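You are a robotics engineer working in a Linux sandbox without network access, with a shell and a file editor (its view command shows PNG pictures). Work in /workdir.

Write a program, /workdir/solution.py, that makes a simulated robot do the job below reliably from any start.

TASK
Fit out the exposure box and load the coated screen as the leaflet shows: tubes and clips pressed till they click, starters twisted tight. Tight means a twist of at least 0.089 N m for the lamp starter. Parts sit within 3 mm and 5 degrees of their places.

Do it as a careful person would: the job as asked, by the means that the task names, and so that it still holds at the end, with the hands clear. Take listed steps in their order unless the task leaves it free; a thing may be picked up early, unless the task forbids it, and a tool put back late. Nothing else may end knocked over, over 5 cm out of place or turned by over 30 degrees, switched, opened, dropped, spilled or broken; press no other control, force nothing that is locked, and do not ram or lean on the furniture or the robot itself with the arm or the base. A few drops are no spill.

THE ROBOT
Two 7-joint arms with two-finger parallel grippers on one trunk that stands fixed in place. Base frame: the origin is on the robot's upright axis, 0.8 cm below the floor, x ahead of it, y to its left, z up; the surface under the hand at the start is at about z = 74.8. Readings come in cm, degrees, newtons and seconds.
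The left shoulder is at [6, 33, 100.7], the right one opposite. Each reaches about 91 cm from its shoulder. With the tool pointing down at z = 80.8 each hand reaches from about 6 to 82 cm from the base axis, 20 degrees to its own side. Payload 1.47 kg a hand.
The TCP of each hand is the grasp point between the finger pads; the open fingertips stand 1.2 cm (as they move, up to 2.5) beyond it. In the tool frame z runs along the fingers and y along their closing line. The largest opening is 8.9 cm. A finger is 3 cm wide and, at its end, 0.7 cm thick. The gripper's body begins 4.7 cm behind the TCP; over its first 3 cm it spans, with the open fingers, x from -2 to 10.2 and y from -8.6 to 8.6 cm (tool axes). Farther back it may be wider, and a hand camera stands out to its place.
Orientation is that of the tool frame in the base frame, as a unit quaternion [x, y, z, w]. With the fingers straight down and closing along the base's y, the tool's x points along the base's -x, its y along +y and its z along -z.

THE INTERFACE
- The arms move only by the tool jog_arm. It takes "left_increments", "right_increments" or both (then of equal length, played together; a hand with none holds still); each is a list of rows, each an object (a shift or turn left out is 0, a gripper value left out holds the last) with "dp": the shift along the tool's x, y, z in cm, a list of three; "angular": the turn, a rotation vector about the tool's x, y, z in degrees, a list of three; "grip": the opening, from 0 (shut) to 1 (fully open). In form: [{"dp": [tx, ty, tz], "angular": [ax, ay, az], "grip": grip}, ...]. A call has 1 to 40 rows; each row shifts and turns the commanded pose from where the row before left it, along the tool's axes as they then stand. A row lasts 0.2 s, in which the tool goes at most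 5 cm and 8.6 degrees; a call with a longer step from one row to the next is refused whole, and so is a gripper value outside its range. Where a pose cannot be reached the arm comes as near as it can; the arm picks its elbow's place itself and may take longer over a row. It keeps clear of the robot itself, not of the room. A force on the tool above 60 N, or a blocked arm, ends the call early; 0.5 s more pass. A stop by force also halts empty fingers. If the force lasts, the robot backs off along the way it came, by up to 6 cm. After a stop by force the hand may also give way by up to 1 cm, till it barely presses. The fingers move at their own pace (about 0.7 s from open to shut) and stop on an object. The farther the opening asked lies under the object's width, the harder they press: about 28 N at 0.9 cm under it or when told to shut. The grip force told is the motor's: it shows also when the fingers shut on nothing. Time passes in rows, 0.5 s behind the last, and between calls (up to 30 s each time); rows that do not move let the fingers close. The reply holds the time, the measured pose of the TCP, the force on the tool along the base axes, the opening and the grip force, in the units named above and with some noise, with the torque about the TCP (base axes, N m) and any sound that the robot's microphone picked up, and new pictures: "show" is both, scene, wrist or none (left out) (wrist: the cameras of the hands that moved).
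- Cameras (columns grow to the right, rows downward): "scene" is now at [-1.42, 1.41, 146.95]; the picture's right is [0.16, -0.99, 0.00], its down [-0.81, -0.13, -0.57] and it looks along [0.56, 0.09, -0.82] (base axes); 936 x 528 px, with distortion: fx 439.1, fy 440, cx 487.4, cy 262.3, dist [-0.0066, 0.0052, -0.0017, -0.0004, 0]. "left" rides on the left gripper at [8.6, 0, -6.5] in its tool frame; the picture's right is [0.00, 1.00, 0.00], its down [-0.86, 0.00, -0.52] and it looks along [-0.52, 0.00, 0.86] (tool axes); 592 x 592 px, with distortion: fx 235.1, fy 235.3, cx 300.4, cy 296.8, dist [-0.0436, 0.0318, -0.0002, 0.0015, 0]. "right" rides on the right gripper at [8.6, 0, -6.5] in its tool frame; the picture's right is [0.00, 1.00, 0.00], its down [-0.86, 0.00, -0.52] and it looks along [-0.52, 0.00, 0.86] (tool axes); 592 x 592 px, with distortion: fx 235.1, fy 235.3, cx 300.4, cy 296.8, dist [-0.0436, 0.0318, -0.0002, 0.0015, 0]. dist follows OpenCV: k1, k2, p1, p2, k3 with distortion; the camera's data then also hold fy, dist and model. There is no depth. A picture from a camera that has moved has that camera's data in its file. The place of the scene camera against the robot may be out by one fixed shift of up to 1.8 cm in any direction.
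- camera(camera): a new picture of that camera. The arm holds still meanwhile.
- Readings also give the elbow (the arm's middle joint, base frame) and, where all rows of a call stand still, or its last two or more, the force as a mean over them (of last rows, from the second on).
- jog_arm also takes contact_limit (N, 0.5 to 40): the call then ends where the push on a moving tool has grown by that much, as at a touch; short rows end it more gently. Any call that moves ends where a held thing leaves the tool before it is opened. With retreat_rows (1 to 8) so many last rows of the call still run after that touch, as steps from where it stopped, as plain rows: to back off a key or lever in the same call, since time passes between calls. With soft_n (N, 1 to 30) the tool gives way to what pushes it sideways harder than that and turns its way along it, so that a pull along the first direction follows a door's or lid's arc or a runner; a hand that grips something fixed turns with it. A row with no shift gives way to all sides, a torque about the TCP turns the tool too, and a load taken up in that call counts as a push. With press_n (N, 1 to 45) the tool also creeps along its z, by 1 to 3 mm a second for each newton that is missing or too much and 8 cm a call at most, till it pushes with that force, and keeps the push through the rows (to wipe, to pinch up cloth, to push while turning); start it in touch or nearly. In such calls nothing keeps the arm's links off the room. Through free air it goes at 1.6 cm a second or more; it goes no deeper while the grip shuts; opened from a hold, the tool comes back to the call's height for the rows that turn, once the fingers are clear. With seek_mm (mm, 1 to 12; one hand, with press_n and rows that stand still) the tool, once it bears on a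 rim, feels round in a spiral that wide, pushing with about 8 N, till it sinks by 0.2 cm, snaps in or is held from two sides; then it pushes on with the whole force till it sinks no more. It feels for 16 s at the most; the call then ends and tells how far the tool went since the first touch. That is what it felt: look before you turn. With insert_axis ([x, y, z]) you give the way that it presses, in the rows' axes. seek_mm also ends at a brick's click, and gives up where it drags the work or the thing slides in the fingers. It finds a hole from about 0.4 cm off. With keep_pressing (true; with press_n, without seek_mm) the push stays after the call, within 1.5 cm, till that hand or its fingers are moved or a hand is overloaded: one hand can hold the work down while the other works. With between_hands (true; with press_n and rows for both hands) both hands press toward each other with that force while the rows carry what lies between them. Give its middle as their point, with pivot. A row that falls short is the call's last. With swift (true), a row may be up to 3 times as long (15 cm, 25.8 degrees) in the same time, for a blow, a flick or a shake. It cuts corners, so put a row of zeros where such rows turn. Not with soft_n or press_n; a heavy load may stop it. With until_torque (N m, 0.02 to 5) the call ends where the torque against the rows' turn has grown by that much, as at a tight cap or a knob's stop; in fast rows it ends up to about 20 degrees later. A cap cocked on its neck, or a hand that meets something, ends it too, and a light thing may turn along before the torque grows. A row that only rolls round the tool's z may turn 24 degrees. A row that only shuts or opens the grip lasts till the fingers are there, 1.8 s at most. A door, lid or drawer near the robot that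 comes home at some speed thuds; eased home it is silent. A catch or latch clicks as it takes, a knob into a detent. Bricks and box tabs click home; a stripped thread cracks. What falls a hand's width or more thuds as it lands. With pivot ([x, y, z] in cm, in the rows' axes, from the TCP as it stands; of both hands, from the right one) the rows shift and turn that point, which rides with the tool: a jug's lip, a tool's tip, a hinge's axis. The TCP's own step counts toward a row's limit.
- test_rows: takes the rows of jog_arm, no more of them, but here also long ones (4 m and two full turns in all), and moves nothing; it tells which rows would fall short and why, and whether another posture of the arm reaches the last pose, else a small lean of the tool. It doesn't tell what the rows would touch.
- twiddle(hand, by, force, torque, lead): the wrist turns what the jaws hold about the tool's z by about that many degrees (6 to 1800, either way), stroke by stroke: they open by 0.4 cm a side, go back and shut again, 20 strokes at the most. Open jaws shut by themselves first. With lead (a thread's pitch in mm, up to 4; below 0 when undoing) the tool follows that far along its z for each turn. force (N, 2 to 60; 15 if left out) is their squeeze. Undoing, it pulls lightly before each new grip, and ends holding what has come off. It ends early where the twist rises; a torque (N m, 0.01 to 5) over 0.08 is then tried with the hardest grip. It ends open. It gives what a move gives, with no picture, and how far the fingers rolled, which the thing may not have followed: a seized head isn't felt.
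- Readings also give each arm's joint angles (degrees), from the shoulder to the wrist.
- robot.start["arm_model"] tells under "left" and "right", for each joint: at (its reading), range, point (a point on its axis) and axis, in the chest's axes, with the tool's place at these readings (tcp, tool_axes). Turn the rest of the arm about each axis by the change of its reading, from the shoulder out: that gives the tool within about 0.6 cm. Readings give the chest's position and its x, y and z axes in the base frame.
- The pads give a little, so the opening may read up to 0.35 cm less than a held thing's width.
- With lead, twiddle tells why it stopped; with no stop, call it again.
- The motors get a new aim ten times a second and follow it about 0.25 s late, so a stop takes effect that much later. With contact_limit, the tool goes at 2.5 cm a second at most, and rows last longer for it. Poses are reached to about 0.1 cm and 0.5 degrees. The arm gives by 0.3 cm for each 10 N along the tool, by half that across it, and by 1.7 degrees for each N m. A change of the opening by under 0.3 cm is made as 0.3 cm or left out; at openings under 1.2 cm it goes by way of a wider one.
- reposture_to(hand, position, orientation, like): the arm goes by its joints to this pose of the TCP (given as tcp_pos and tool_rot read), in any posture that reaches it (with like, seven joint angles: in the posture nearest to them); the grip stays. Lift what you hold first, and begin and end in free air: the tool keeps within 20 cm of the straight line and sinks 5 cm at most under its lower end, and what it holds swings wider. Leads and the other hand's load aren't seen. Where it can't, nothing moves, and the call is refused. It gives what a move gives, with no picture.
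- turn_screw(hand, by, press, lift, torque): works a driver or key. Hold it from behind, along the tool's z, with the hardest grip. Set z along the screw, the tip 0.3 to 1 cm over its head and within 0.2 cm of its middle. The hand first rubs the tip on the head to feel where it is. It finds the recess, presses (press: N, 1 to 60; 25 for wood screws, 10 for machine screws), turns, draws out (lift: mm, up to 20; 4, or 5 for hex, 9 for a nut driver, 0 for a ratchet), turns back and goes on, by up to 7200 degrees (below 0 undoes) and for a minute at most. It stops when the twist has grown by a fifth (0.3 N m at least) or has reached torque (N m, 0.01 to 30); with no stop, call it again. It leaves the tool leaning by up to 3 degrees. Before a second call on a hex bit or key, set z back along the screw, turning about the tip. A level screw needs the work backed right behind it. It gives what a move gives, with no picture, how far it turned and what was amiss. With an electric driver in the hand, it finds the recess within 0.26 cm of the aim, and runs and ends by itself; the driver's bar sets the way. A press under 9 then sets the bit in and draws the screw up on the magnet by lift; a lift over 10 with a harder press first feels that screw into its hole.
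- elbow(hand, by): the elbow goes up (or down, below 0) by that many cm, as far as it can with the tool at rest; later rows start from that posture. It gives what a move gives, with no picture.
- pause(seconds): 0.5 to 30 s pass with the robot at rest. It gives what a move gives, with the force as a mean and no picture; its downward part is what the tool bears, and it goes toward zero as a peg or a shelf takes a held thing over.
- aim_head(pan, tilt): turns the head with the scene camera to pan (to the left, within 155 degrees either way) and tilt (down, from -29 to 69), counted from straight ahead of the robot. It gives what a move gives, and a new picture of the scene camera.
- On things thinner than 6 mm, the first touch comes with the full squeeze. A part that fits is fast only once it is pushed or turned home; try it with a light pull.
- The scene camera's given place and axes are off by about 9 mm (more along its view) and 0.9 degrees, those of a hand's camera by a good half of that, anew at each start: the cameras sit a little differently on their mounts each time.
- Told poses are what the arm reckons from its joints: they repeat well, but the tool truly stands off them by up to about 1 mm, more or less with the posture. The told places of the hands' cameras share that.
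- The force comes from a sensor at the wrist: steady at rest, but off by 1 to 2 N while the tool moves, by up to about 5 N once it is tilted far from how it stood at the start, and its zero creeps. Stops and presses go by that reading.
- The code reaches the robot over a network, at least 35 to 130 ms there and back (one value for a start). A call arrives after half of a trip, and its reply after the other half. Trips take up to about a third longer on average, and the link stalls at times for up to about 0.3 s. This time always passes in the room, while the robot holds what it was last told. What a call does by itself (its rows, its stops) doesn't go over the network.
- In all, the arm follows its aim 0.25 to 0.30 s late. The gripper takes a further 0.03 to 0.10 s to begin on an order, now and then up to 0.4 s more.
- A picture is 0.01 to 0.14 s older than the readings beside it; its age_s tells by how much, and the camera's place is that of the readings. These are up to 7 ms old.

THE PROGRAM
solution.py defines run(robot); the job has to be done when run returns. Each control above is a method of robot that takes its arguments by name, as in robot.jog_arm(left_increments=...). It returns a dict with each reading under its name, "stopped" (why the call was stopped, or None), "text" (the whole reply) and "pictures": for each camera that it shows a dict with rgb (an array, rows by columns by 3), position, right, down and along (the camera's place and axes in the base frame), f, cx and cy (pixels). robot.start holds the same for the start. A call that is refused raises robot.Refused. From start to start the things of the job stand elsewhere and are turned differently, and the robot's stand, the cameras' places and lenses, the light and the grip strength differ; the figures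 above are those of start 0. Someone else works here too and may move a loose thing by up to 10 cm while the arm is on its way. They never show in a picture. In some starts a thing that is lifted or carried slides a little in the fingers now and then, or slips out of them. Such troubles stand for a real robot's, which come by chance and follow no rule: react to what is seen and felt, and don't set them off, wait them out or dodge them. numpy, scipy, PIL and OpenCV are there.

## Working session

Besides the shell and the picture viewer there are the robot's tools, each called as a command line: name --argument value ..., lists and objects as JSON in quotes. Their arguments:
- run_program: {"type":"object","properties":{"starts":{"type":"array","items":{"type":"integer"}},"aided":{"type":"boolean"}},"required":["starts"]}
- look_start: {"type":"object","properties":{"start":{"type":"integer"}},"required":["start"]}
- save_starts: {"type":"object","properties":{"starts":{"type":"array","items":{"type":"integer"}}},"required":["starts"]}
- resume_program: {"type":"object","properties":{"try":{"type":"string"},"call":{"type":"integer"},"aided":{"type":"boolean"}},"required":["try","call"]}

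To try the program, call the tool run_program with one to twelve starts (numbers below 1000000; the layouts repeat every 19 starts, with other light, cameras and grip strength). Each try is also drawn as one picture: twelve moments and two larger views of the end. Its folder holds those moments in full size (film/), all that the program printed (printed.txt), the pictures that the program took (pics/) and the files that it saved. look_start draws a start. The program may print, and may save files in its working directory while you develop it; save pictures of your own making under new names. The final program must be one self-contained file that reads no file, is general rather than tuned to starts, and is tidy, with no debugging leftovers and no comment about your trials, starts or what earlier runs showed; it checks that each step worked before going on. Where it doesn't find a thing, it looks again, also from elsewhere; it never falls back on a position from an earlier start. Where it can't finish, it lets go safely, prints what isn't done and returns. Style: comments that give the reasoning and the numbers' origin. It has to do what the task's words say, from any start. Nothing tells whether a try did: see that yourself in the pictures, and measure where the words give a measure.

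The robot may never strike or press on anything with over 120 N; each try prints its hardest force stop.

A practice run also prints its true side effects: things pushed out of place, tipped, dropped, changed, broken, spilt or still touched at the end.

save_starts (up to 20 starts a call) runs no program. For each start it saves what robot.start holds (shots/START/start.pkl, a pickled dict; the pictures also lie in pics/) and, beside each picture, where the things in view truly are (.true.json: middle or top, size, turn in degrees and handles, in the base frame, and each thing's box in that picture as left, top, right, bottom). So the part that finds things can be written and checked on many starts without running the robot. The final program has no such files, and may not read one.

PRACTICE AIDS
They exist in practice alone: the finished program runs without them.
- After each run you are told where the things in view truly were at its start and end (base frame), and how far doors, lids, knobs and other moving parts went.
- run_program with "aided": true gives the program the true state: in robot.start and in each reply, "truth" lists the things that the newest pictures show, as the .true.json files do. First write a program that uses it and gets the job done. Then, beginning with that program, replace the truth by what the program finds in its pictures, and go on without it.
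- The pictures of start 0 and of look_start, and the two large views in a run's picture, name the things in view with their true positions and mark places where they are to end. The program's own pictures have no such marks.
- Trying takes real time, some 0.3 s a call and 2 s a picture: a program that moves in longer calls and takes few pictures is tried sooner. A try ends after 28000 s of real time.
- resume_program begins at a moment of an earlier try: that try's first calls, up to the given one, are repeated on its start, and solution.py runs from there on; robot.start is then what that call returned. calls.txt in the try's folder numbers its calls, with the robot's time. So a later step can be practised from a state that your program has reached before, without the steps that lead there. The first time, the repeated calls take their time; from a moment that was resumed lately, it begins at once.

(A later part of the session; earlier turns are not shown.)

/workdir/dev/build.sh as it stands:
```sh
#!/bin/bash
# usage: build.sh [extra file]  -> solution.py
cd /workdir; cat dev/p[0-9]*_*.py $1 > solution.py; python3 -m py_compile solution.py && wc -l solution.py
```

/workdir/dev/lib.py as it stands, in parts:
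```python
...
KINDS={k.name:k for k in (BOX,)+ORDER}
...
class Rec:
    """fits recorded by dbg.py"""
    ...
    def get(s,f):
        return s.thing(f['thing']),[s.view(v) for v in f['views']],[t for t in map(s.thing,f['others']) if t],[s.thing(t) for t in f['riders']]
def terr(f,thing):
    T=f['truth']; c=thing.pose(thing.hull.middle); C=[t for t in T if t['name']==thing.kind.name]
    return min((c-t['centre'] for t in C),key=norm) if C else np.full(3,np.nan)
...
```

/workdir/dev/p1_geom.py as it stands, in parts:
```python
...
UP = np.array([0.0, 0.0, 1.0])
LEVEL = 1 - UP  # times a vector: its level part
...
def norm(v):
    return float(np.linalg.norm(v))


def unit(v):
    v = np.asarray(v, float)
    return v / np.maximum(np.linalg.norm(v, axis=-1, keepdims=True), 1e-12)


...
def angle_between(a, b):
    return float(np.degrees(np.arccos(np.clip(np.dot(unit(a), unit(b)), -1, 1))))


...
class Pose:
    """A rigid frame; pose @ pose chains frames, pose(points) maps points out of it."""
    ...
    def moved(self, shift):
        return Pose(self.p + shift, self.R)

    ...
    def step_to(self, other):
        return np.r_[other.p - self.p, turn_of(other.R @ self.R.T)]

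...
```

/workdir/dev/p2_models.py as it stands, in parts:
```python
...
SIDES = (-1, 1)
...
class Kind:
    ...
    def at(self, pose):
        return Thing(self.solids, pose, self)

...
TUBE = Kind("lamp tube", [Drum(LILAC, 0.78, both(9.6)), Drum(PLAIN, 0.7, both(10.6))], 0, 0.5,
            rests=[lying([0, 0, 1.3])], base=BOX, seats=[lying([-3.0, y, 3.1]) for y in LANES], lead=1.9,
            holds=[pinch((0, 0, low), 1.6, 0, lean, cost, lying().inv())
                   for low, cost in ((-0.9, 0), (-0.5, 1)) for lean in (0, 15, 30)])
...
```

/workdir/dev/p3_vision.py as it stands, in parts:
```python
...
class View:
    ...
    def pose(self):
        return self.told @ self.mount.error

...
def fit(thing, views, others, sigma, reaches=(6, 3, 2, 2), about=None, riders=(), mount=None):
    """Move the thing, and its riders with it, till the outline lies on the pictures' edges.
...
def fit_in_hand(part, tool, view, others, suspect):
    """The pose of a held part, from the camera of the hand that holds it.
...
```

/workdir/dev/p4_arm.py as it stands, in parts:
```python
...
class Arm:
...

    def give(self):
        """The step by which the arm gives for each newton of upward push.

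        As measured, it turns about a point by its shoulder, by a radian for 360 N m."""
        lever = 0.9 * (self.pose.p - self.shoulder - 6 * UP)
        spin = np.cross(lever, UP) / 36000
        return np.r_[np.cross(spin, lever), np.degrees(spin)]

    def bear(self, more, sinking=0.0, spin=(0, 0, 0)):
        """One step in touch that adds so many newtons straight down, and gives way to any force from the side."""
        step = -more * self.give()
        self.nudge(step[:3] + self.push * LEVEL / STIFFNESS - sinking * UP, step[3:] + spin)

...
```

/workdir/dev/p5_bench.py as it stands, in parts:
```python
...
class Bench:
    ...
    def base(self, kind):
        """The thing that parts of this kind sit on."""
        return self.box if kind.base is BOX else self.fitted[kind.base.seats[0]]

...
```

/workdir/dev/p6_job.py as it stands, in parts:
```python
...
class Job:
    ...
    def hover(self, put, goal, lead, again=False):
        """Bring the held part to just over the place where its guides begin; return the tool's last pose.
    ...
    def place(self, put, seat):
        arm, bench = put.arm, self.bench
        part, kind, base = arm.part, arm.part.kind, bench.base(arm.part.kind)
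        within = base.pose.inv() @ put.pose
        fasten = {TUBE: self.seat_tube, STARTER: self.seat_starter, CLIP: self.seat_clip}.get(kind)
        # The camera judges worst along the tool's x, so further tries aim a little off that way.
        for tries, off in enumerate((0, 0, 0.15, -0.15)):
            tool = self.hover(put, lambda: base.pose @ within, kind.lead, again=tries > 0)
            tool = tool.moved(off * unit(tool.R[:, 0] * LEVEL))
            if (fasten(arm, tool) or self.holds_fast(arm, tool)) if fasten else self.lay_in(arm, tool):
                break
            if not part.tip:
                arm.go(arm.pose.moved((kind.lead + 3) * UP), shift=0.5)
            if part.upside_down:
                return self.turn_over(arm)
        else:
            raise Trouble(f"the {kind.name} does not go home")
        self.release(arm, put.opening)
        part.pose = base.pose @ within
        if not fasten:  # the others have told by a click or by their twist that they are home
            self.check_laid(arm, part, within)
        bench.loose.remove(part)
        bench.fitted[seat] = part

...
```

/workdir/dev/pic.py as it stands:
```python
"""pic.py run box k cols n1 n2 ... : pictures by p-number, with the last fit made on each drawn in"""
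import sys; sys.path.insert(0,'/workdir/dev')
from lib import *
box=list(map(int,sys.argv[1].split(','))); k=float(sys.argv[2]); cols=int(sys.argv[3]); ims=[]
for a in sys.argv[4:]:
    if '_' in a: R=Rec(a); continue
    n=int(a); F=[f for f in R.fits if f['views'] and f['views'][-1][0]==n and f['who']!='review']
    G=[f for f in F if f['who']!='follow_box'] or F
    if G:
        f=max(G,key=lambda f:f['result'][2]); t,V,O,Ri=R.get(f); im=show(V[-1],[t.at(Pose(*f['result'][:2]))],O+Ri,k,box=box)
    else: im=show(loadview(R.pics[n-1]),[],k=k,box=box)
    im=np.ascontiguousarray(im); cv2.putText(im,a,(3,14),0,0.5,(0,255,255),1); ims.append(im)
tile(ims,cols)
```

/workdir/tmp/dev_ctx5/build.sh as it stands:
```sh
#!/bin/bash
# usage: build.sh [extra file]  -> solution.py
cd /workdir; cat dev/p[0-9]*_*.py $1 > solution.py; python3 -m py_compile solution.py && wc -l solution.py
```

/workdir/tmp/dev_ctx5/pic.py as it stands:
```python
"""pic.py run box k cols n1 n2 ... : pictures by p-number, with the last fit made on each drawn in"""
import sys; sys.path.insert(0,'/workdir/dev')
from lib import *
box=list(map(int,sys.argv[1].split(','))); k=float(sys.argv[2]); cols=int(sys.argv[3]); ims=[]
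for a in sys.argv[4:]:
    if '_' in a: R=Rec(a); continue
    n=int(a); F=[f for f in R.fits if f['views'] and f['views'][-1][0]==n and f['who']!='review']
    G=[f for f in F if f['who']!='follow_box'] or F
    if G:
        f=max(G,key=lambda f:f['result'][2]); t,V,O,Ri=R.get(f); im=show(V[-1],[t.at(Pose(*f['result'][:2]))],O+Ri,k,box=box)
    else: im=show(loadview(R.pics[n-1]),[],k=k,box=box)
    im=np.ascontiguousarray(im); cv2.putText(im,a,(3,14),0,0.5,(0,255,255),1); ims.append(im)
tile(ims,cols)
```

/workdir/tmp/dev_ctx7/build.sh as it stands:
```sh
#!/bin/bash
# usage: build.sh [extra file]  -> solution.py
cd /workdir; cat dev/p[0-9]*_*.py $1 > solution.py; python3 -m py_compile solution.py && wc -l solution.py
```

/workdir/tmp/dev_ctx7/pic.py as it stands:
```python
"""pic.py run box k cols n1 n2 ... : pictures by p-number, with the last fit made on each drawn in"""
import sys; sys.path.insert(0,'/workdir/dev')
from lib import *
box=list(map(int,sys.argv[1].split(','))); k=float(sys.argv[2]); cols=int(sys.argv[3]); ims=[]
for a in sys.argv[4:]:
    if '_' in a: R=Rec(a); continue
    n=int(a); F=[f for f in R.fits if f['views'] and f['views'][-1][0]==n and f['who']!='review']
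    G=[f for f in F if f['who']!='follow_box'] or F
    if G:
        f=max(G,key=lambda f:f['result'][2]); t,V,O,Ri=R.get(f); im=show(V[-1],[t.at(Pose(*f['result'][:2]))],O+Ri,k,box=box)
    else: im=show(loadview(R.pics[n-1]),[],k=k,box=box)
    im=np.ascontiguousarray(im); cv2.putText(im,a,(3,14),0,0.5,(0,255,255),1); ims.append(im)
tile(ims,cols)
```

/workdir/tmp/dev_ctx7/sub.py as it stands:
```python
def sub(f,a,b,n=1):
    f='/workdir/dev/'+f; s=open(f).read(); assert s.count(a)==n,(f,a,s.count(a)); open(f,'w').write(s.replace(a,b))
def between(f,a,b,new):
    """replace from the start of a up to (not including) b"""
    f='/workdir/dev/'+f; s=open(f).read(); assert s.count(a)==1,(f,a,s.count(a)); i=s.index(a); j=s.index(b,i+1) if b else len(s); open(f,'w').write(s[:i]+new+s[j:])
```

View /workdir/start0/pics/000_scene.png

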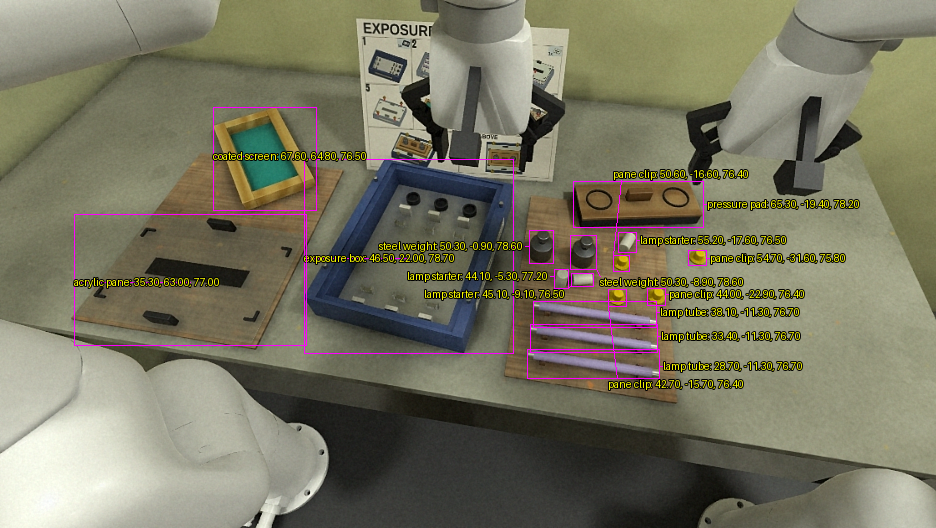

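View /workdir/runs/035_start53/film.png

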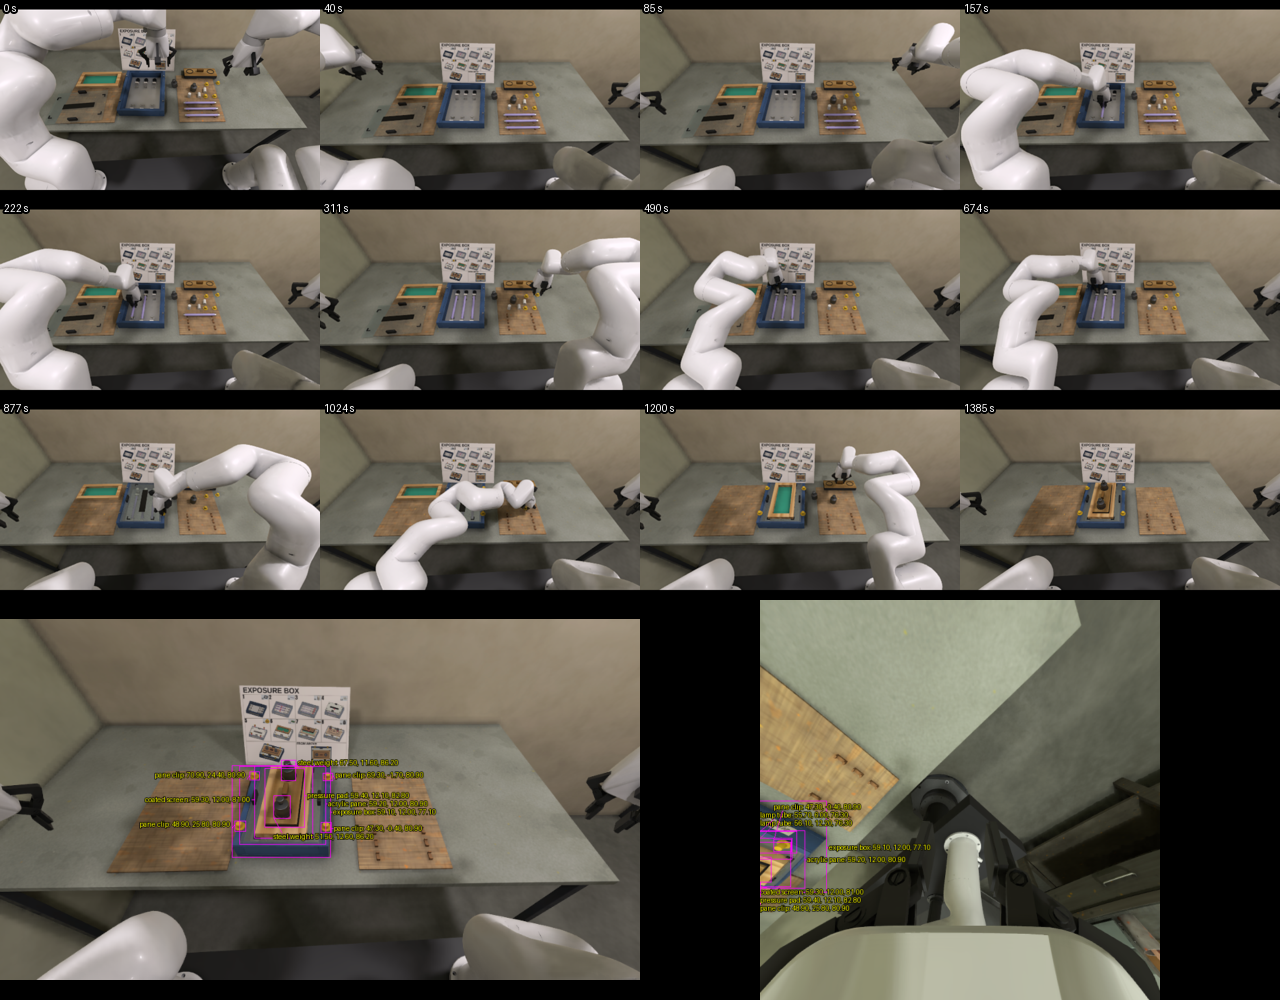

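```bash
cd /workdir; cat > /tmp/e1.py <<'E'
import sys; sys.path.insert(0,'/workdir/dev')
from sub import *
between('dev/p4_arm.py','    def give(self):','    def bear(self','''    def give(self):
        """The step by which the arm gives for each newton of upward push, as measured from 32 to 75 cm out.

        It gives along the tool, and the whole arm turns up about the shoulder."""
        out = (self.pose.p - self.shoulder) * LEVEL
        return np.r_[out / 2000 + (0.045 + out @ out / 83000) * UP, np.cross(out, UP) / 700]

''')
sub('dev/p6_job.py','''        # The camera judges worst along the tool's x, so further tries aim a little off that way.
        for tries, off in enumerate((0, 0, 0.15, -0.15)):
            tool = self.hover(put, lambda: base.pose @ within, kind.lead, again=tries > 0)
            tool = tool.moved(off * unit(tool.R[:, 0] * LEVEL))
''','''        # The first try aims nearer to the box's middle than the base lies, so that the play of stacked parts
        # does not add up. The last two aim off along the tool's x, the way that the camera judges worst.
        inward = 0.6 * (bench.box.pose.p - base.pose.p) * LEVEL
        for tries, off in enumerate((0, 0, 0.15, -0.15)):
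            tool = self.hover(put, lambda: base.pose @ within, kind.lead, again=tries > 0)
            tool = tool.moved(off * unit(tool.R[:, 0] * LEVEL) if tries else inward)
''')
E
cat dev/sub.py; python3 /tmp/e1.py; sed -n '/def give/,/def press/p' dev/p4_arm.py; grep -c . runs/035_*/log.txt; for s in 48 51 53 46 50 52 54; do echo "## $s"; grep -n "TROUBLE\|=====\|=> False\|set_down\|turn_over\|hand_over\|reposture\|REFUSED\|heard: [^s]" runs/035_start$s/log.txt | cut -d: -f2- | cut -c1-130; done
```

```text
def sub(f,a,b,n=1):
    f='/workdir/dev/'+f; s=open(f).read(); assert s.count(a)==n,(f,a,s.count(a)); open(f,'w').write(s.replace(a,b))
def between(f,a,b,new):
    """replace from the start of a up to (not including) b"""
    f='/workdir/dev/'+f; s=open(f).read(); assert s.count(a)==1,(f,a,s.count(a)); i=s.index(a); j=s.index(b,i+1) if b else len(s); open(f,'w').write(s[:i]+new+s[j:])
    def give(self):
        """The step by which the arm gives for each newton of upward push.

        As measured, it turns about a point by its shoulder, by a radian for 360 N m."""
        lever = 0.9 * (self.pose.p - self.shoulder - 6 * UP)
        spin = np.cross(lever, UP) / 36000
        return np.r_[np.cross(spin, lever), np.degrees(spin)]

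    def bear(self, more, sinking=0.0, spin=(0, 0, 0)):
        """One step in touch that adds so many newtons straight down, and gives way to any force from the side."""
        step = -more * self.give()
        self.nudge(step[:3] + self.push * LEVEL / STIFFNESS - sinking * UP, step[3:] + spin)

    def press(self, goal, force):
runs/035_start46/log.txt:653
runs/035_start48/log.txt:805
runs/035_start50/log.txt:561
runs/035_start51/log.txt:673
runs/035_start52/log.txt:568
runs/035_start53/log.txt:634
runs/035_start54/log.txt:547
runs/035_start56/log.txt:910
## 48
[0 0 p0]   reposture P[ 28.63 -55.63 106.3 ]
[1 4 p0]   reposture P[ 28.63  55.63 106.3 ]
[33 89 p15]  ===== lamp tube
[39 130 p17]   => False WEIGHT lamp tube 0.0 w 3.20
[66 168 p21]    => False off [-0.03  0.    1.96] F [ 0.7 -0.8  3.2] M [ 0.34  0.04 -0.04] 
[66 168 p21]    => False
[191 336 p31]  ===== lamp starter
[258 433 p37]  hand_over left 
[318 527 p40]    => False off [-0.01 -0.08 -0.02] F [ 0.5  -0.07  3.8 ] M [ 0.05 -0.16  0.  ] 8:0.00 16:0.01 24:0.00 32:0.00 40:0.
[323 533 p40]    => False
[324 535 p40]   turn_over right
[324 535 p40]    hand_over right 
[334 556 p41]    set_down opt(left c1.1 lean0 op3.7 [ 45.88 -10.1   76.51])
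[367 625 p45]  hand_over right 
[427 721 p50]  hand_over left 
[473 795 p53]  ===== acrylic pane
[491 828 p55]     TROUBLE the acrylic pane slipped out of the fingers
[555 936 p65]  ===== pane clip
[728 1233 p81]  ===== coated screen
[748 1279 p85]   TROUBLE something is in the hand's way
[748 1279 p85]   set_down opt(left c0.5 lean0 op4.1 [40.53 65.9  75.4 ])
[752 1294 p86]    TROUBLE something is in the hand's way
[812 1421 p96]  ===== pressure pad
[857 1488 p102]  ===== steel weight
## 51
[0 0 p0]   reposture P[ 28.61 -55.62 106.3 ]
[1 4 p0]   reposture P[ 28.63  55.64 106.3 ]
[33 88 p15]  ===== lamp tube
[156 297 p27]  ===== lamp starter
[216 392 p33]  hand_over right 
[280 500 p38]  set_down opt(right c2.2 lean0 op3.7 [ 48.41 -25.    74.76])
[311 542 p42]  hand_over right 
[370 632 p45]    => False off [-0.12 -0.04 -0.04] F [-0.58 -0.56  3.6 ] M [0.08 0.02 0.  ] 8:-0.00 16:0.01 24:-0.00 32:0.01 40:-0.
[375 639 p45]    => False
[376 641 p45]   turn_over left
[376 641 p45]    hand_over left 
[386 660 p46]    set_down opt(right c2.1 lean0 op3.7 [ 43.77 -24.37  74.78])
[411 714 p50]   TROUBLE the lamp starter is not where it was
[434 764 p55]  hand_over right 
[494 855 p58]    => False off [-0.03 -0.04 -0.06] F [-0.45  1.09  5.6 ] M [-0.03  0.03 -0.01] 8:0.00 16:-0.01 24:0.01 32:0.00 40:-
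[500 862 p58]    => False
[501 865 p58]   turn_over left
[501 865 p58]    hand_over left 
[511 884 p59]    set_down opt(right c2.1 lean0 op3.7 [ 43.77 -24.37  74.78])
[545 948 p63]  hand_over left 
[595 1029 p66]  ===== acrylic pane
[648 1118 p73]  ===== pane clip
[816 1404 p89]  ===== coated screen
[868 1490 p96]  ===== pressure pad
[914 1559 p102]  ===== steel weight
## 53
[0 0 p0]   reposture P[ 28.63 -55.64 106.3 ]
[1 4 p0]   reposture P[ 28.62  55.62 106.3 ]
[34 89 p15]  ===== lamp tube
[167 303 p27]  ===== lamp starter
[182 328 p29]  hand_over right 
[267 454 p34]  hand_over right 
[324 538 p37]    => False off [ 0.11  0.15 -0.01] F [0.04 0.65 3.3 ] M [0.01 0.01 0.  ] 8:0.01 16:0.01 24:0.00 32:0.00 40:0.00 48:
[329 544 p37]    => False
[330 546 p37]   turn_over left
[330 546 p37]    hand_over left 
[340 565 p38]    set_down opt(right c1.9 lean0 op3.7 [ 48.99 -24.24  74.9 ])
[372 624 p42]  hand_over right 
[466 758 p49]  ===== acrylic pane
[518 833 p56]  ===== pane clip
[666 1053 p72]  ===== coated screen
[683 1078 p75]   TROUBLE the coated screen slipped out of the fingers
[745 1175 p85]  ===== pressure pad
[791 1240 p91]  ===== steel weight
## 46
[0 0 p0]   reposture P[ 28.63 -55.64 106.3 ]
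[1 3 p0]   reposture P[ 28.66  55.61 106.3 ]
[34 86 p15]  ===== lamp tube
[172 289 p27]  ===== lamp starter
[228 372 p33]   TROUBLE the lamp starter is not where it was
[262 446 p40]    => False off [-0.39 -0.39  0.25] F [-1.39 -2.    8.99] M [-0.    0.21  0.01] 
[271 456 p40]    => False
[322 527 p44]  hand_over left 
[370 600 p47]  ===== acrylic pane
[425 688 p54]  ===== pane clip
[499 801 p64]   => False WEIGHT pane clip 0.0 w 3.44
[542 866 p70]   => False WEIGHT pane clip 0.0 w 3.36
[581 927 p74]  ===== coated screen
[635 1000 p81]  ===== pressure pad
[678 1062 p87]  ===== steel weight
## 50
[0 0 p0]   reposture P[ 28.62 -55.63 106.3 ]
[1 4 p0]   reposture P[ 28.65  55.62 106.3 ]
[33 85 p15]  ===== lamp tube
[164 296 p27]  ===== lamp starter
[313 518 p39]  ===== acrylic pane
[370 606 p46]  ===== pane clip
[547 883 p62]  ===== coated screen
[596 956 p69]  ===== pressure pad
[599 968 p70]   TROUBLE the pressure pad is not where it was
[650 1052 p79]  ===== steel weight
## 52
[0 0 p0]   reposture P[ 28.62 -55.65 106.3 ]
[1 4 p0]   reposture P[ 28.63  55.61 106.3 ]
[34 91 p15]  ===== lamp tube
[158 283 p27]  ===== lamp starter
[215 365 p33]   TROUBLE the lamp starter is not where it was
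[319 519 p44]  ===== acrylic pane
[369 605 p51]  ===== pane clip
[488 800 p65]  set_down opt(right c1.0 lean12 op3.4 [60.17 -7.19 75.16])
[537 877 p71]  ===== coated screen
[587 948 p78]  ===== pressure pad
[631 1011 p84]  ===== steel weight
## 54
[0 0 p0]   reposture P[ 28.65 -55.63 106.3 ]
[1 4 p0]   reposture P[ 28.63  55.63 106.3 ]
[33 87 p15]  ===== lamp tube
[163 303 p27]  ===== lamp starter
[307 502 p39]  ===== acrylic pane
[358 581 p46]  ===== pane clip
[529 843 p62]  ===== coated screen
[579 913 p69]  ===== pressure pad
[623 976 p75]  ===== steel weightTraceback (most recent call last):
  File "/tmp/e1.py", line 3, in <module>
    between('dev/p4_arm.py','    def give(self):','    def bear(self','''    def give(self):
    ~~~~~~~^^^^^^^^^^^^^^^^^^^^^^^^^^^^^^^^^^^^^^^^^^^^^^^^^^^^^^^^^^^^^^^^^^^^^^^^^^^^^^^^^
            """The step by which the arm gives for each newton of upward push, as measured from 32 to 75 cm out.
            ^^^^^^^^^^^^^^^^^^^^^^^^^^^^^^^^^^^^^^^^^^^^^^^^^^^^^^^^^^^^^^^^^^^^^^^^^^^^^^^^^^^^^^^^^^^^^^^^^^^^
    ...<4 lines>...
    
    
    ''')
    ^^^^
  File "/workdir/dev/sub.py", line 5, in between
    f='/workdir/dev/'+f; s=open(f).read(); assert s.count(a)==1,(f,a,s.count(a)); i=s.index(a); j=s.index(b,i+1) if b else len(s); open(f,'w').write(s[:i]+new+s[j:])
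                           ~~~~^^^
FileNotFoundError: [Errno 2] No such file or directory: '/workdir/dev/dev/p4_arm.py'
```

```bash
cd /workdir; sed -i "s#'dev/p#'p#" /tmp/e1.py; python3 /tmp/e1.py; awk '/===== coated/,/===== pressure/' runs/035_start48/log.txt | grep -v "share 0.[0-3]" | cut -c1-250; echo; awk '/^\[(38[6-9]|39.|4[0-3].) /' runs/035_start51/log.txt | cut -c1-220 | grep -v "fit steel\|fit pane\|fit pressure"; echo;  awk '/^\[(24[5-9]|2[5-9].|30.) /' runs/035_start46/log.txt | cut -c1-220 | grep -v "fit steel\|fit pane\|fit pressure\|seek:"
```

```text
[728 1233 p81]  ===== coated screen
[728 1233 p81]  pick coated screen@[71.66 68.62 75.53] opt(left c0.7 lean0 op4.1 [71.66 68.62 75.53]) opt(left c0.5 lean0 op4.1 [51.65 25.75 81.56])
[732 1248 p82]   fit coated screen 1 step [ 0.05  0.01  0.   -0.44  0.01  0.07] share 0.59 err [0.   0.03 0.13]
[732 1248 p82]   fit coated screen 1 step [-0.16 -0.05 -0.01  0.35 -0.23 -0.16] share 0.42 err [3.67 0.72 0.12]
[732 1248 p82]   fit coated screen 1 step [-0.23  1.24 -0.03 -0.12 -0.07 -0.14] share 0.54 err [0.02 0.   0.12]
[735 1254 p83]   fit coated screen 1 step [ 0.06 -0.01 -0.03  0.06 -0.36  0.08] share 0.62 err [0.06 0.02 0.11]
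[735 1254 p83]   fit coated screen 1 step [-0.    0.02 -0.01  0.19  0.11  0.03] share 0.44 err [5.16 1.04 0.12]
[735 1254 p83]   fit coated screen 1 step [ 0.01  0.02 -0.01  0.14  0.18 -0.01] share 0.43 err [3.89 0.79 0.12]
[735 1254 p83]   fit coated screen 1 step [ 0.11  0.03 -0.01  0.03  0.28 -0.03] share 0.50 err [2.72 0.55 0.11]
[735 1254 p83]   fit coated screen 1 step [-0.    0.01 -0.01  0.06  0.16  0.02] share 0.41 err [1.34 0.28 0.1 ]
[735 1254 p83]   fit coated screen 1 step [ 0.01 -0.   -0.01 -0.11  0.29 -0.06] share 0.40 err [-2.48 -0.49  0.09]
[735 1254 p83]   fit coated screen 1 step [-0.2   1.01 -0.06  1.52  0.3  -0.1 ] share 0.52 err [ 0.11 -0.27  0.06]
[735 1254 p83]   fit coated screen 2 step [-0.01 -0.05 -0.09 -0.32  0.42 -0.19] share 0.63 err [ 0.05 -0.02  0.02]
[735 1254 p83]   fit coated screen 2 step [ 0.01 -0.04 -0.03  0.02  0.2  -0.27] share 0.42 err [ 5.17  0.93 -0.02]
[735 1254 p83]   fit coated screen 2 step [-0.21 -0.08 -0.02  0.02  0.29 -0.35] share 0.40 err [ 3.67  0.64 -0.02]
[735 1254 p83]   fit coated screen 2 step [ 0.15  0.02 -0.01 -0.03  0.13 -0.08] share 0.44 err [2.76 0.49 0.  ]
[735 1254 p83]   fit coated screen 2 step [-0.01  0.05  0.08 -0.   -0.   -0.02] share 0.61 err [0.04 0.02 0.1 ]
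[741 1263 p83]   close_on left coated screen@[71.74 68.62 75.5 ] 
[742 1264 p83]    => w 2.54 F [-0.1  0.1 -0. ] j [-26.  41.  -7.  90.   7.  50.  65.]
[744 1266 p84]   in hand coated screen step [0.01 0.   0.  ] [-0.1 -0.3 -0. ] share 0.50 was err [-0.    0.03  0.09] now err [-0.    0.05  0.12]
[744 1266 p84]   => True WEIGHT coated screen 2.4 w 2.54
[744 1266 p84]  place opt(left c0.5 lean0 op4.1 [51.65 25.75 81.56]) P[0.  0.  0.5]
[746 1275 p85]   fit exposure box 1 step [-0.04 -0.    0.02  0.   -0.    0.03] share 0.46 err [ 0.11 -0.04  0.07]
[747 1278 p85]   STOPPED jog_arm  the force on the tool changed by as much as was asked; the commanded 
[748 1279 p85]   TROUBLE something is in the hand's way
[748 1279 p85]  empty_hands
[748 1279 p85]   set_down opt(left c0.5 lean0 op4.1 [40.53 65.9  75.4 ])
[751 1292 p86]    STOPPED jog_arm  the force on the tool changed by as much as was asked; the commanded 
[752 1294 p86]    TROUBLE something is in the hand's way
[753 1298 p86]   STOPPED jog_arm  the force on the tool changed by as much as was asked; the commanded 
[755 1301 p86]  look_again coated screen
[761 1317 p89]   review  
[761 1317 p89]    fit exposure box 2 step [-0.05 -0.21 -0.    0.   -0.    0.12] share 0.64 err [ 0.05 -0.24  0.07]
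[761 1317 p89]    find coated screen 1 [0.54 0.53 0.53 0.53 0.17 0.11 0.11]
[761 1317 p89]    fit coated screen 3 step [-0.   -0.    0.   -0.01  0.01  0.  ] share 0.54 err [0.04 0.02 0.06]
[761 1317 p89]    fit coated screen 3 step [ 0.01 -0.01 -0.   -0.   -0.   -0.05] share 0.54 err [0.05 0.01 0.05]
[761 1317 p89]    => pad[72.7 -8.7 75.5] wei[62.3  1.3 75.5] wei[62.7 -6.7 75.6] scr[40.9 66.4 75.5]
[761 1317 p89]  pick coated screen@[40.95 66.41 75.45] opt(left c0.5 lean0 op4.1 [40.95 66.41 75.45]) opt(left c0.5 lean0 op4.1 [51.56 25.54 81.57])
[763 1351 p90]   fit coated screen 1 step [-0.01 -0.    0.   -0.4   0.24 -0.03] share 0.56 err [0.04 0.02 0.06]
[763 1351 p90]   fit coated screen 1 step [ 0.85  0.94 -0.03 -0.06  0.   -0.16] share 0.57 err [ 0.02 -0.02  0.04]
[766 1357 p91]   fit coated screen 1 step [ 0.03 -0.   -0.   -0.44 -0.18  0.22] share 0.63 err [0.07 0.02 0.06]
[766 1357 p91]   fit coated screen 1 step [ 0.69  0.81 -0.05  1.4  -0.92 -0.01] share 0.58 err [-0.12 -0.17  0.03]
[766 1357 p91]   fit coated screen 2 step [-0.   -0.01  0.    0.06  0.15 -0.03] share 0.60 err [0.07 0.02 0.06]
[766 1357 p91]   fit coated screen 2 step [-0.05  0.02  0.01 -0.   -0.   -0.41] share 0.49 err [0.02 0.02 0.07]
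[774 1367 p91]   close_on left coated screen@[40.92 66.42 75.47] 
[775 1369 p91]    => w 2.50 F [-0.1  0.2 -0.2] j [-46.  21. -14. 124.   9.  36. -18.]
[777 1371 p92]   in hand coated screen step [-0.02  0.01 -0.  ] [ 0.  -0.3 -0. ] share 0.70 was err [0.03 0.09 0.08] now err [0.03 0.07 0.08]
[777 1371 p92]   => True WEIGHT coated screen 2.2 w 2.50
[777 1371 p92]  place opt(left c0.5 lean0 op4.1 [51.56 25.54 81.57]) P[0.  0.  0.5]
[779 1379 p93]   in hand coated screen step [-0.03  0.03  0.01] [ 0.2 -0.2  0. ] share 0.94 was err [ 0.15 -0.05  0.08] now err [ 0.11 -0.08  0.03]
[779 1379 p93]   fit exposure box 1 step [ 0.03  0.05  0.02  0.   -0.    0.49] share 0.48 err [ 0.09 -0.19  0.1 ]
[781 1383 p94]   in hand coated screen step [0.   0.02 0.01] [-0.1 -0.1 -0.1] share 0.98 was err [ 0.06 -0.06 -0.01] tilt 1 now err [ 0.08 -0.08 -0.01] tilt 1
[781 1383 p94]   fit exposure box 2 step [-0.12  0.07  0.03 -0.    0.   -0.44] share 0.49 err [-0.03 -0.12  0.13]
[785 1387 p94]   lay_in left P[49.78 39.38 84.58]
[785 1387 p94]    press P[49.78 39.38 84.58] 3.70
[792 1396 p94]     => -0.06 F [-0.38 -0.61  4.9 ] click False
[806 1414 p94]    => True off [ 0.06 -0.03 -0.09] F [-0.6   0.18  6.7 ] M [-0.09  0.56 -0.02] -0.08:0.3/5.2 -0.08:0.7/1.6 -0.07:2.5/2.9 -0.04:3.6/2.7 -0.05:3.7/4.5 -0.03:5.8/3.8 -0.07:5.3/5.3 -0.06:2.3/4.5 -0.07:0.7/3.1 -0.05:1.6/2.3 -0.09:1.6/3.9 -0
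[809 1418 p94]   check_laid left coated screen@[51.47 25.66 81.63] P[0.  0.  0.5]
[812 1421 p96]    fit exposure box 2 step [ 0.01  0.04 -0.06 -0.   -0.    0.07] share 0.57 err [-0.02 -0.08  0.07]
[812 1421 p96]    fit coated screen 2 step [ 0.12 -0.02 -0.07 -0.04  0.44 -0.03] share 0.97 err [ 0.11 -0.01 -0.  ]
[812 1421 p96]  ===== pressure pad

[386 660 p46]    set_down opt(right c2.1 lean0 op3.7 [ 43.77 -24.37  74.78])
[389 674 p47]     in hand lamp starter step [-0.06  0.   -0.03] [-0.  -0.6 -0. ] share 0.93 was err [ 0.  0. -0.] tilt 90 now err [-0.06  0.01  0.04] tilt 90
[391 678 p48]     in hand lamp starter step [-0.    0.02 -0.01] [-0.  -0.3 -0. ] share 0.78 was err [ 0.01  0.03 -0.01] tilt 89 now err [0.   0.01 0.  ] tilt 89
[395 682 p48]     press P[ 45.23 -24.54  76.41] 1.70
[402 691 p48]      => 0.04 F [ 1.6 -0.1  2.7] click False
[404 694 p48]  pick lamp starter@[ 43.73 -24.36  74.82] opt(left c1.5 lean0 op3.7 [ 43.73 -24.36  74.82]) opt(right c1.2 lean0 op2.7 [54.15 -2.1  76.96])
[408 709 p49]   fit lamp starter 1 step [-0.02  0.05 -0.    0.02  0.16  0.51] share 0.89 err [-0.1  -0.01  0.11] tilt 90
[411 714 p50]   fit lamp starter 1 step [-0.    0.19 -0.    0.    0.01  0.14] share 0.06 err [-7.7   1.18  0.11] tilt 90
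[411 714 p50]   TROUBLE the lamp starter is not where it was
[411 714 p50]  empty_hands
[411 714 p50]  look_again lamp starter
[419 738 p53]   review  
[419 738 p53]    find lamp starter 1 [0.88 0.82 0.57 0.46 0.34 0.32 0.31]
[419 738 p53]    fit lamp starter 3 step [-0.    0.01  0.02  0.14  0.37  0.44] share 0.86 err [-0.08  0.04  0.07] tilt 90
[419 738 p53]    fit lamp starter 3 step [ 0.01 -0.   -0.01  0.    0.    0.01] share 0.81 err [-0.07  0.03  0.06] tilt 90
[419 738 p53]    => scr[81.2 48.8 73.6] pan[55.4 50.1 73.7] pad[ 77.4 -33.4  73.6] cli[ 53.8 -31.   73.7] cli[ 47.  -38.8  73.7] cli[ 60.7 -46.8  73. ] cli[ 60.2 -31.8  73.7] wei[ 68.8 -14.2  73.8] wei[ 60.9 -24.1  73.8]
[419 738 p53]  pick lamp starter@[ 51.33 -25.27  74.76] opt(right c1.2 lean0 op3.7 [ 51.33 -25.27  74.76]) opt(left c1.2 lean0 op2.7 [54.15 -2.1  76.96])
[421 747 p54]   fit lamp starter 1 step [-0.01 -0.02  0.01 -0.   -0.01  0.19] share 0.82 err [-0.08  0.01  0.06] tilt 90
[424 752 p55]   fit lamp starter 1 step [ 0.06  0.03  0.01  0.06  0.22 -0.15] share 0.77 err [-0.02  0.04  0.07] tilt 90
[424 752 p55]   fit lamp starter 2 step [ 0.04 -0.01  0.07 -0.13 -0.44  0.1 ] share 0.78 err [0.02 0.02 0.14] tilt 90
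[424 752 p55]   fit lamp starter 2 step [ 0.01 -0.    0.   -0.   -0.   -0.09] share 0.78 err [0.03 0.02 0.14] tilt 90
[432 761 p55]   close_on right lamp starter@[ 51.43 -25.28  74.84] 
[433 762 p55]    => w 2.12 F [-0.2   0.09 -0.1 ] j [  3.  21.   6. 127.  -4.  32.  29.]
[434 764 p55]   => True WEIGHT lamp starter 0.7 w 2.12
[434 764 p55]  hand_over right 
[436 768 p56]   in hand lamp starter step [ 0.05 -0.01  0.02] [0.  0.3 0. ] share 0.68 was err [-0.05  0.01  0.07] tilt 138 now err [-0.04 -0.    0.02] tilt 138

[245 408 p38]   close_on right lamp starter@[ 57.99 -21.92  77.3 ] 
[246 409 p38]    => w 2.12 F [-0.  -0.3  0.1] j [ -7.  26.  20. 114. -13.  42. -39.]
[247 411 p38]   => True WEIGHT lamp starter 0.4 w 2.12
[247 411 p38]  place opt(right c1.2 lean0 op2.7 [56.4   5.31 78.84]) P[12.2  6.2  3.9]
[249 414 p39]   in hand lamp starter step [0.02 0.   0.  ] [-0.   0.2  0. ] share 0.77 was err [ 0.12 -0.05 -0.01] now err [ 0.12 -0.02 -0.01]
[249 414 p39]   fit exposure box 1 step [ 0.08 -0.03 -0.02  0.   -0.   -0.18] share 0.80 err [ 0.08 -0.03  0.02]
[251 418 p40]   in hand lamp starter step [-0.   -0.   -0.01] [ 0.   0.1 -0. ] share 0.61 was err [ 0.15 -0.1  -0.02] now err [ 0.15 -0.1  -0.01]
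[251 418 p40]   fit exposure box 2 step [ 0.01 -0.   -0.    0.   -0.   -0.05] share 0.79 err [ 0.09 -0.03  0.02]
[255 422 p40]   seat_starter right P[56.44  5.21 81.5 ]
[255 422 p40]    press P[56.44  5.21 81.5 ] 3.00
[260 428 p40]     => 0.25 F [ 1.1 -0.9  4.7] click False
[260 428 p40]    feel_for_hole right 8.00
[261 445 p40]     TEXT the right tool went since the first touch: [-0.41, -0.36, -0.01]
[262 446 p40]    => False off [-0.39 -0.39  0.25] F [-1.39 -2.    8.99] M [-0.    0.21  0.01] 
[262 446 p40]   holds_fast right P[56.44  5.21 81.5 ]
[271 456 p40]    => False
[274 460 p41]   in hand lamp starter step [0.07 0.01 0.14] [-0.1  0.3  0. ] share 0.75 was err [ 0.11 -0.01  0.26] tilt 1 now err [0.12 0.07 0.12] tilt 1
[274 460 p41]   fit exposure box 1 step [-0.21 -0.3  -0.01  0.   -0.   -0.86] share 0.83 err [ 0.08 -0.03  0.  ]
[276 463 p42]   in hand lamp starter step [ 0.  0. -0.] [-0.   0.1  0. ] share 0.63 was err [ 0.11 -0.01  0.05] tilt 1 now err [ 0.11 -0.01  0.05] tilt 1
[276 463 p42]   fit exposure box 2 step [ 0.01 -0.    0.01  0.   -0.   -0.05] share 0.79 err [ 0.09 -0.03  0.01]
[280 467 p42]   seat_starter right P[56.03  4.76 81.63]
[280 467 p42]    press P[56.03  4.76 81.63] 3.00
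[286 474 p42]     => 0.11 F [0.3 0.6 4.2] click False
[304 495 p42]    => True off [-0.07  0.03  0.01] F [0.8 0.  3.7] M [ 0.22 -0.    0.22] 8:-0.00 16:-0.00 24:0.01 32:0.00 40:-0.01 48:0.00 56:0.01 64:0.01 72:0.02 80:0.05 83:-0.03 86:0.00 87:-0.01 87:0.07 88:0.02 88:0.07 8
[306 497 p42]  pick lamp starter@[41.89 -3.88 76.67] opt(left c0.3 lean0 op3.7 [41.89 -3.88 76.67]) opt(right c1.2 lean0 op2.7 [49.85  5.19 78.81])
[309 512 p43]   fit lamp starter 1 step [-0.14 -0.01 -0.   -0.03  0.03  0.32] share 0.98 err [-0.05  0.    0.07] tilt 90
```

```bash
cd /workdir; export OMP_NUM_THREADS=1; awk '/^\[(74[4-9]|75[0-5]) /' runs/035_start48/log.txt | cut -c1-250; python3 dev/pic.py 0,0,592,592 0.9 3 035_start48 84 85 86; sed -n '/^def fit_in_hand/,/^def \|^class /p' dev/p3_vision.py
```

```text
[744 1266 p84]   in hand coated screen step [0.01 0.   0.  ] [-0.1 -0.3 -0. ] share 0.50 was err [-0.    0.03  0.09] now err [-0.    0.05  0.12]
[744 1266 p84]   => True WEIGHT coated screen 2.4 w 2.54
[744 1266 p84]  place opt(left c0.5 lean0 op4.1 [51.65 25.75 81.56]) P[0.  0.  0.5]
[746 1275 p85]   in hand coated screen step [-0.  0.  0.] [ 0. -0.  0.] share 0.13 was err [-0.21 -0.03  0.85] tilt 20 now err [-0.21 -0.03  0.85] tilt 20
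[746 1275 p85]   fit exposure box 1 step [-0.04 -0.    0.02  0.   -0.    0.03] share 0.46 err [ 0.11 -0.04  0.07]
[747 1278 p85]   STOPPED jog_arm  the force on the tool changed by as much as was asked; the commanded 
[748 1279 p85]   TROUBLE something is in the hand's way
[748 1279 p85]  empty_hands
[748 1279 p85]   set_down opt(left c0.5 lean0 op4.1 [40.53 65.9  75.4 ])
[750 1287 p86]    in hand coated screen step [ 0.  0. -0.] [-0. -0.  0.] share 0.03 was err [-0.11 -0.17  0.83] tilt 20 now err [-0.11 -0.17  0.83] tilt 20
[751 1292 p86]    STOPPED jog_arm  the force on the tool changed by as much as was asked; the commanded 
[752 1294 p86]    TROUBLE something is in the hand's way
[753 1298 p86]   STOPPED jog_arm  the force on the tool changed by as much as was asked; the commanded 
[755 1301 p86]  look_again coated screen
def fit_in_hand(part, tool, view, others, suspect):
    """The pose of a held part, from the camera of the hand that holds it.

    Mostly it sits as it was taken, which is known better than one picture can tell. But held off
    its middle it sags, by up to 6 degrees in a weak grip, and it can slide or turn between the pads.
    Edges behind it can feign that, so it is looked into only where there is cause to suspect it."""
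    pinched = tool @ Pose([0, 0, 1.5])
    sag = np.cross(UP, part.pose.p - pinched.p) / 10  # a unit vector at a lever of 10 cm
    slack = np.r_[0, 0, 0, np.abs(sag @ tool.R)]
    pose, share = fit(part, [view], others, slack + (0.08, 0.04, 0.05, 0.5, 1.0, 0.3), (8, 4, 3, 2), pinched)
    local, normal, _ = outline(part.at(pose), view, others)
    best, lead = pose if share > SURE else part.pose, 0.03
    steps = [np.r_[0, 0, 0, degrees * sag] for degrees in (-4, -2, 2, 4, 6, 8) if norm(sag) > 0.3 and share < 0.75]
    slide = 0.6 if part.kind.size > 5 else 0.1  # a small part would look the same anywhere on the line of sight
    if suspect or share < SURE / 2:
        steps += [np.r_[k * slide * tool.R[:, 0] - down * UP, 0, 0, 0] for k in (-1, 0, 1) for down in (0, 0.6)]
        steps += [np.r_[0, 0, 0, degrees * tool.R[:, 1]] for degrees in (-8, -4, 4, 8)]
    for step in steps if len(local) else ():
        other, better = fit(part.at(pose.nudged(step, pinched.p)), [view], others,
                            slack + (slide / 2, 0.04, 0.2, 0.5, 2.0, 0.3), (8, 4, 3, 2), pinched)
        # Of the points that tell the two poses apart, a third more must speak for the new one.
        apart = np.abs(((view.project(other(local)) - view.project(pose(local))) * normal).sum(1)) > 1.5
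        gain = better - share - apart.mean() / 3
        if gain > lead and apart.sum() > 4 and better > LIKELY:
            best, lead = other, gain
    return best


def level_maps(views, depths, paints, grid, z):
```

View /workdir/tmp/a.png

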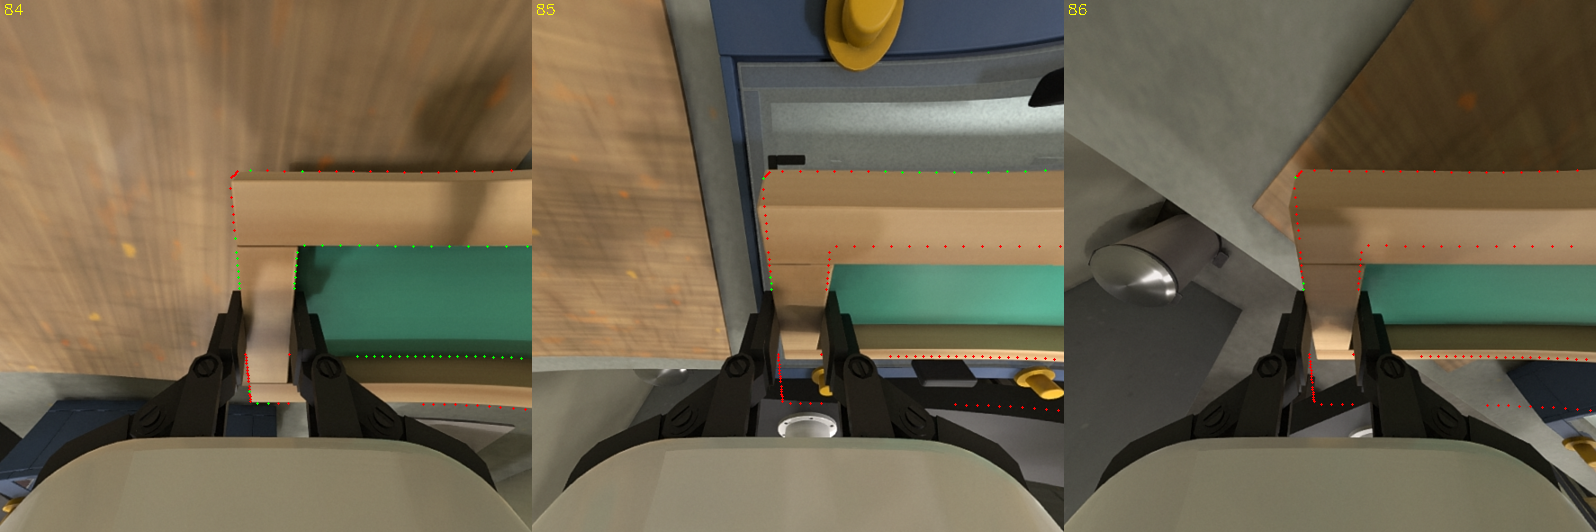

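```bash
cd /workdir; export OMP_NUM_THREADS=1 OPENBLAS_NUM_THREADS=1; cat dev/inhand.py; cat > /tmp/e2.py <<'E'
import sys; sys.path.insert(0,'/workdir/dev')
from sub import *
sub('p3_vision.py','''    slide = 0.6 if part.kind.size > 5 else 0.1  # a small part would look the same anywhere on the line of sight
''','''    # A small part would look the same anywhere on the line of sight, and has no leverage to turn far.
    slide, turns = (0.6, (4, 8, 13, 18, 24, 30)) if part.kind.size > 5 else (0.1, (4, 8))
''')
sub('p3_vision.py','''for degrees in (-8, -4, 4, 8)]''','''for degrees in turns for k in SIDES]''')
sub('p3_vision.py','''degrees * tool.R[:, 1]]''','''k * degrees * tool.R[:, 1]]''')
E
python3 /tmp/e2.py; cat > dev/tinhand.py <<'E'
"""replay all in-hand fits of large parts, forced suspect; print those that differ from the truth"""
import sys; sys.path.insert(0,'/workdir/dev')
from lib import *
import time
n=bad=0
for d in sorted(glob.glob('/workdir/data/%s_*'%sys.argv[1])):
    if not os.path.exists(d+'/fits.pkl'): continue
    R=Rec(d)
    for f in R.fits:
        if f['who']!='measure_grasp': continue
        if KINDS[f['thing'][0]].size<5: continue
        t,V,O,_=R.get(f); t0=time.time()
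        p=fit_in_hand(t,V[0].tool,V[0],O,len(sys.argv)>2); dt=time.time()-t0
        sh=fit(t.at(p),V,O,[1e-3]*6,(2,))[1]; old=Pose(*f['result'][:2]); n+=1
        c=p(t.hull.middle); C=[x for x in f['truth'] if x['name']==t.kind.name]
        tt=min(C,key=lambda x:norm(c-x['centre']))['tilt'] if C else -1
        if norm(old.step_to(p)[3:])>1.5 or norm(old.p-p.p)>0.15 or abs(tt-angle_between(p.axis,UP))>3 and t.kind is not TUBE:
            print(d[-11:],f['n'],t.kind.name,'old',terr(f,t.at(old)),'%.2f'%f['result'][2],'new',terr(f,t.at(p)),'%.2f'%sh,'tilt %.0f true %d'%(angle_between(p.axis,UP),tt),'%.1fs'%dt)
print(n)
E
python3 dev/tinhand.py 035 s
```

```text
"""inhand.py run:n ... : prior (top) and result (bottom) of in-hand fits"""
import sys,time; sys.path.insert(0,'/workdir/dev')
from lib import *
top,bot=[],[]; H=int(sys.argv[1])
for a in sys.argv[2:]:
    run,n=a.split(':'); R=Rec(run); f=[f for f in R.fits if f['n']==int(n) and f['who']=='measure_grasp'][0]; t,V,O,_=R.get(f); v=V[0]
    x,y=np.clip(v.project(t.pose(t.hull.middle)),H,592-H).astype(int); box=(x-H,y-H,x+H,y+H); k=180//H or 1
    top.append(show(v,[t],O,k,2,box)); bot.append(show(v,[t.at(Pose(*f['result'][:2]))],O,k,2,box))
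tile(top+bot,len(top))
035_start48 56 lamp tube old [ 0.1  -0.52  0.14] 0.74 new [ 0.03 -0.03  0.06] 0.87 tilt 90 true 11 0.4s
035_start48 58 lamp tube old [ 0.09 -0.51  0.13] 0.56 new [ 0.03 -0.1  -0.32] 0.85 tilt 89 true 11 0.4s
035_start48 518 acrylic pane old [0.07 0.09 0.19] 0.76 new [ 0.19 -0.14  0.04] 0.86 tilt 8 true 9 0.9s
035_start48 746 coated screen old [-0.21 -0.03  0.85] 0.13 new [0.15 0.   0.74] 0.56 tilt 24 true 20 1.2s
035_start48 750 coated screen old [-0.11 -0.17  0.83] 0.03 new [0.17 0.15 0.76] 0.50 tilt 24 true 20 1.1s
035_start50 332 acrylic pane old [-0.01  0.03 -0.04] 0.80 new [-0.06 -0.22 -0.03] 0.85 tilt 1 true 1 0.6s
035_start50 337 acrylic pane old [-0.03  0.08 -0.02] 0.78 new [ 0.19  0.03 -0.01] 0.86 tilt 1 true 0 0.8s
035_start53 481 acrylic pane old [ 0.01 -0.15  0.12] 0.76 new [ 0.04 -0.32  0.12] 0.82 tilt 1 true 0 0.6s
035_start56 91 lamp tube old [0.   0.05 0.22] 0.61 new [-0.02 -0.01 -0.11] 0.88 tilt 89 true 11 0.4s
035_start56 93 lamp tube old [ 0.06 -0.01  0.22] 0.51 new [ 0.02 -0.08 -0.17] 0.76 tilt 89 true 11 0.4s
113
```

```bash
cd /workdir; dev/build.sh dev/dbg.py
```

```text
1975 solution.py
```

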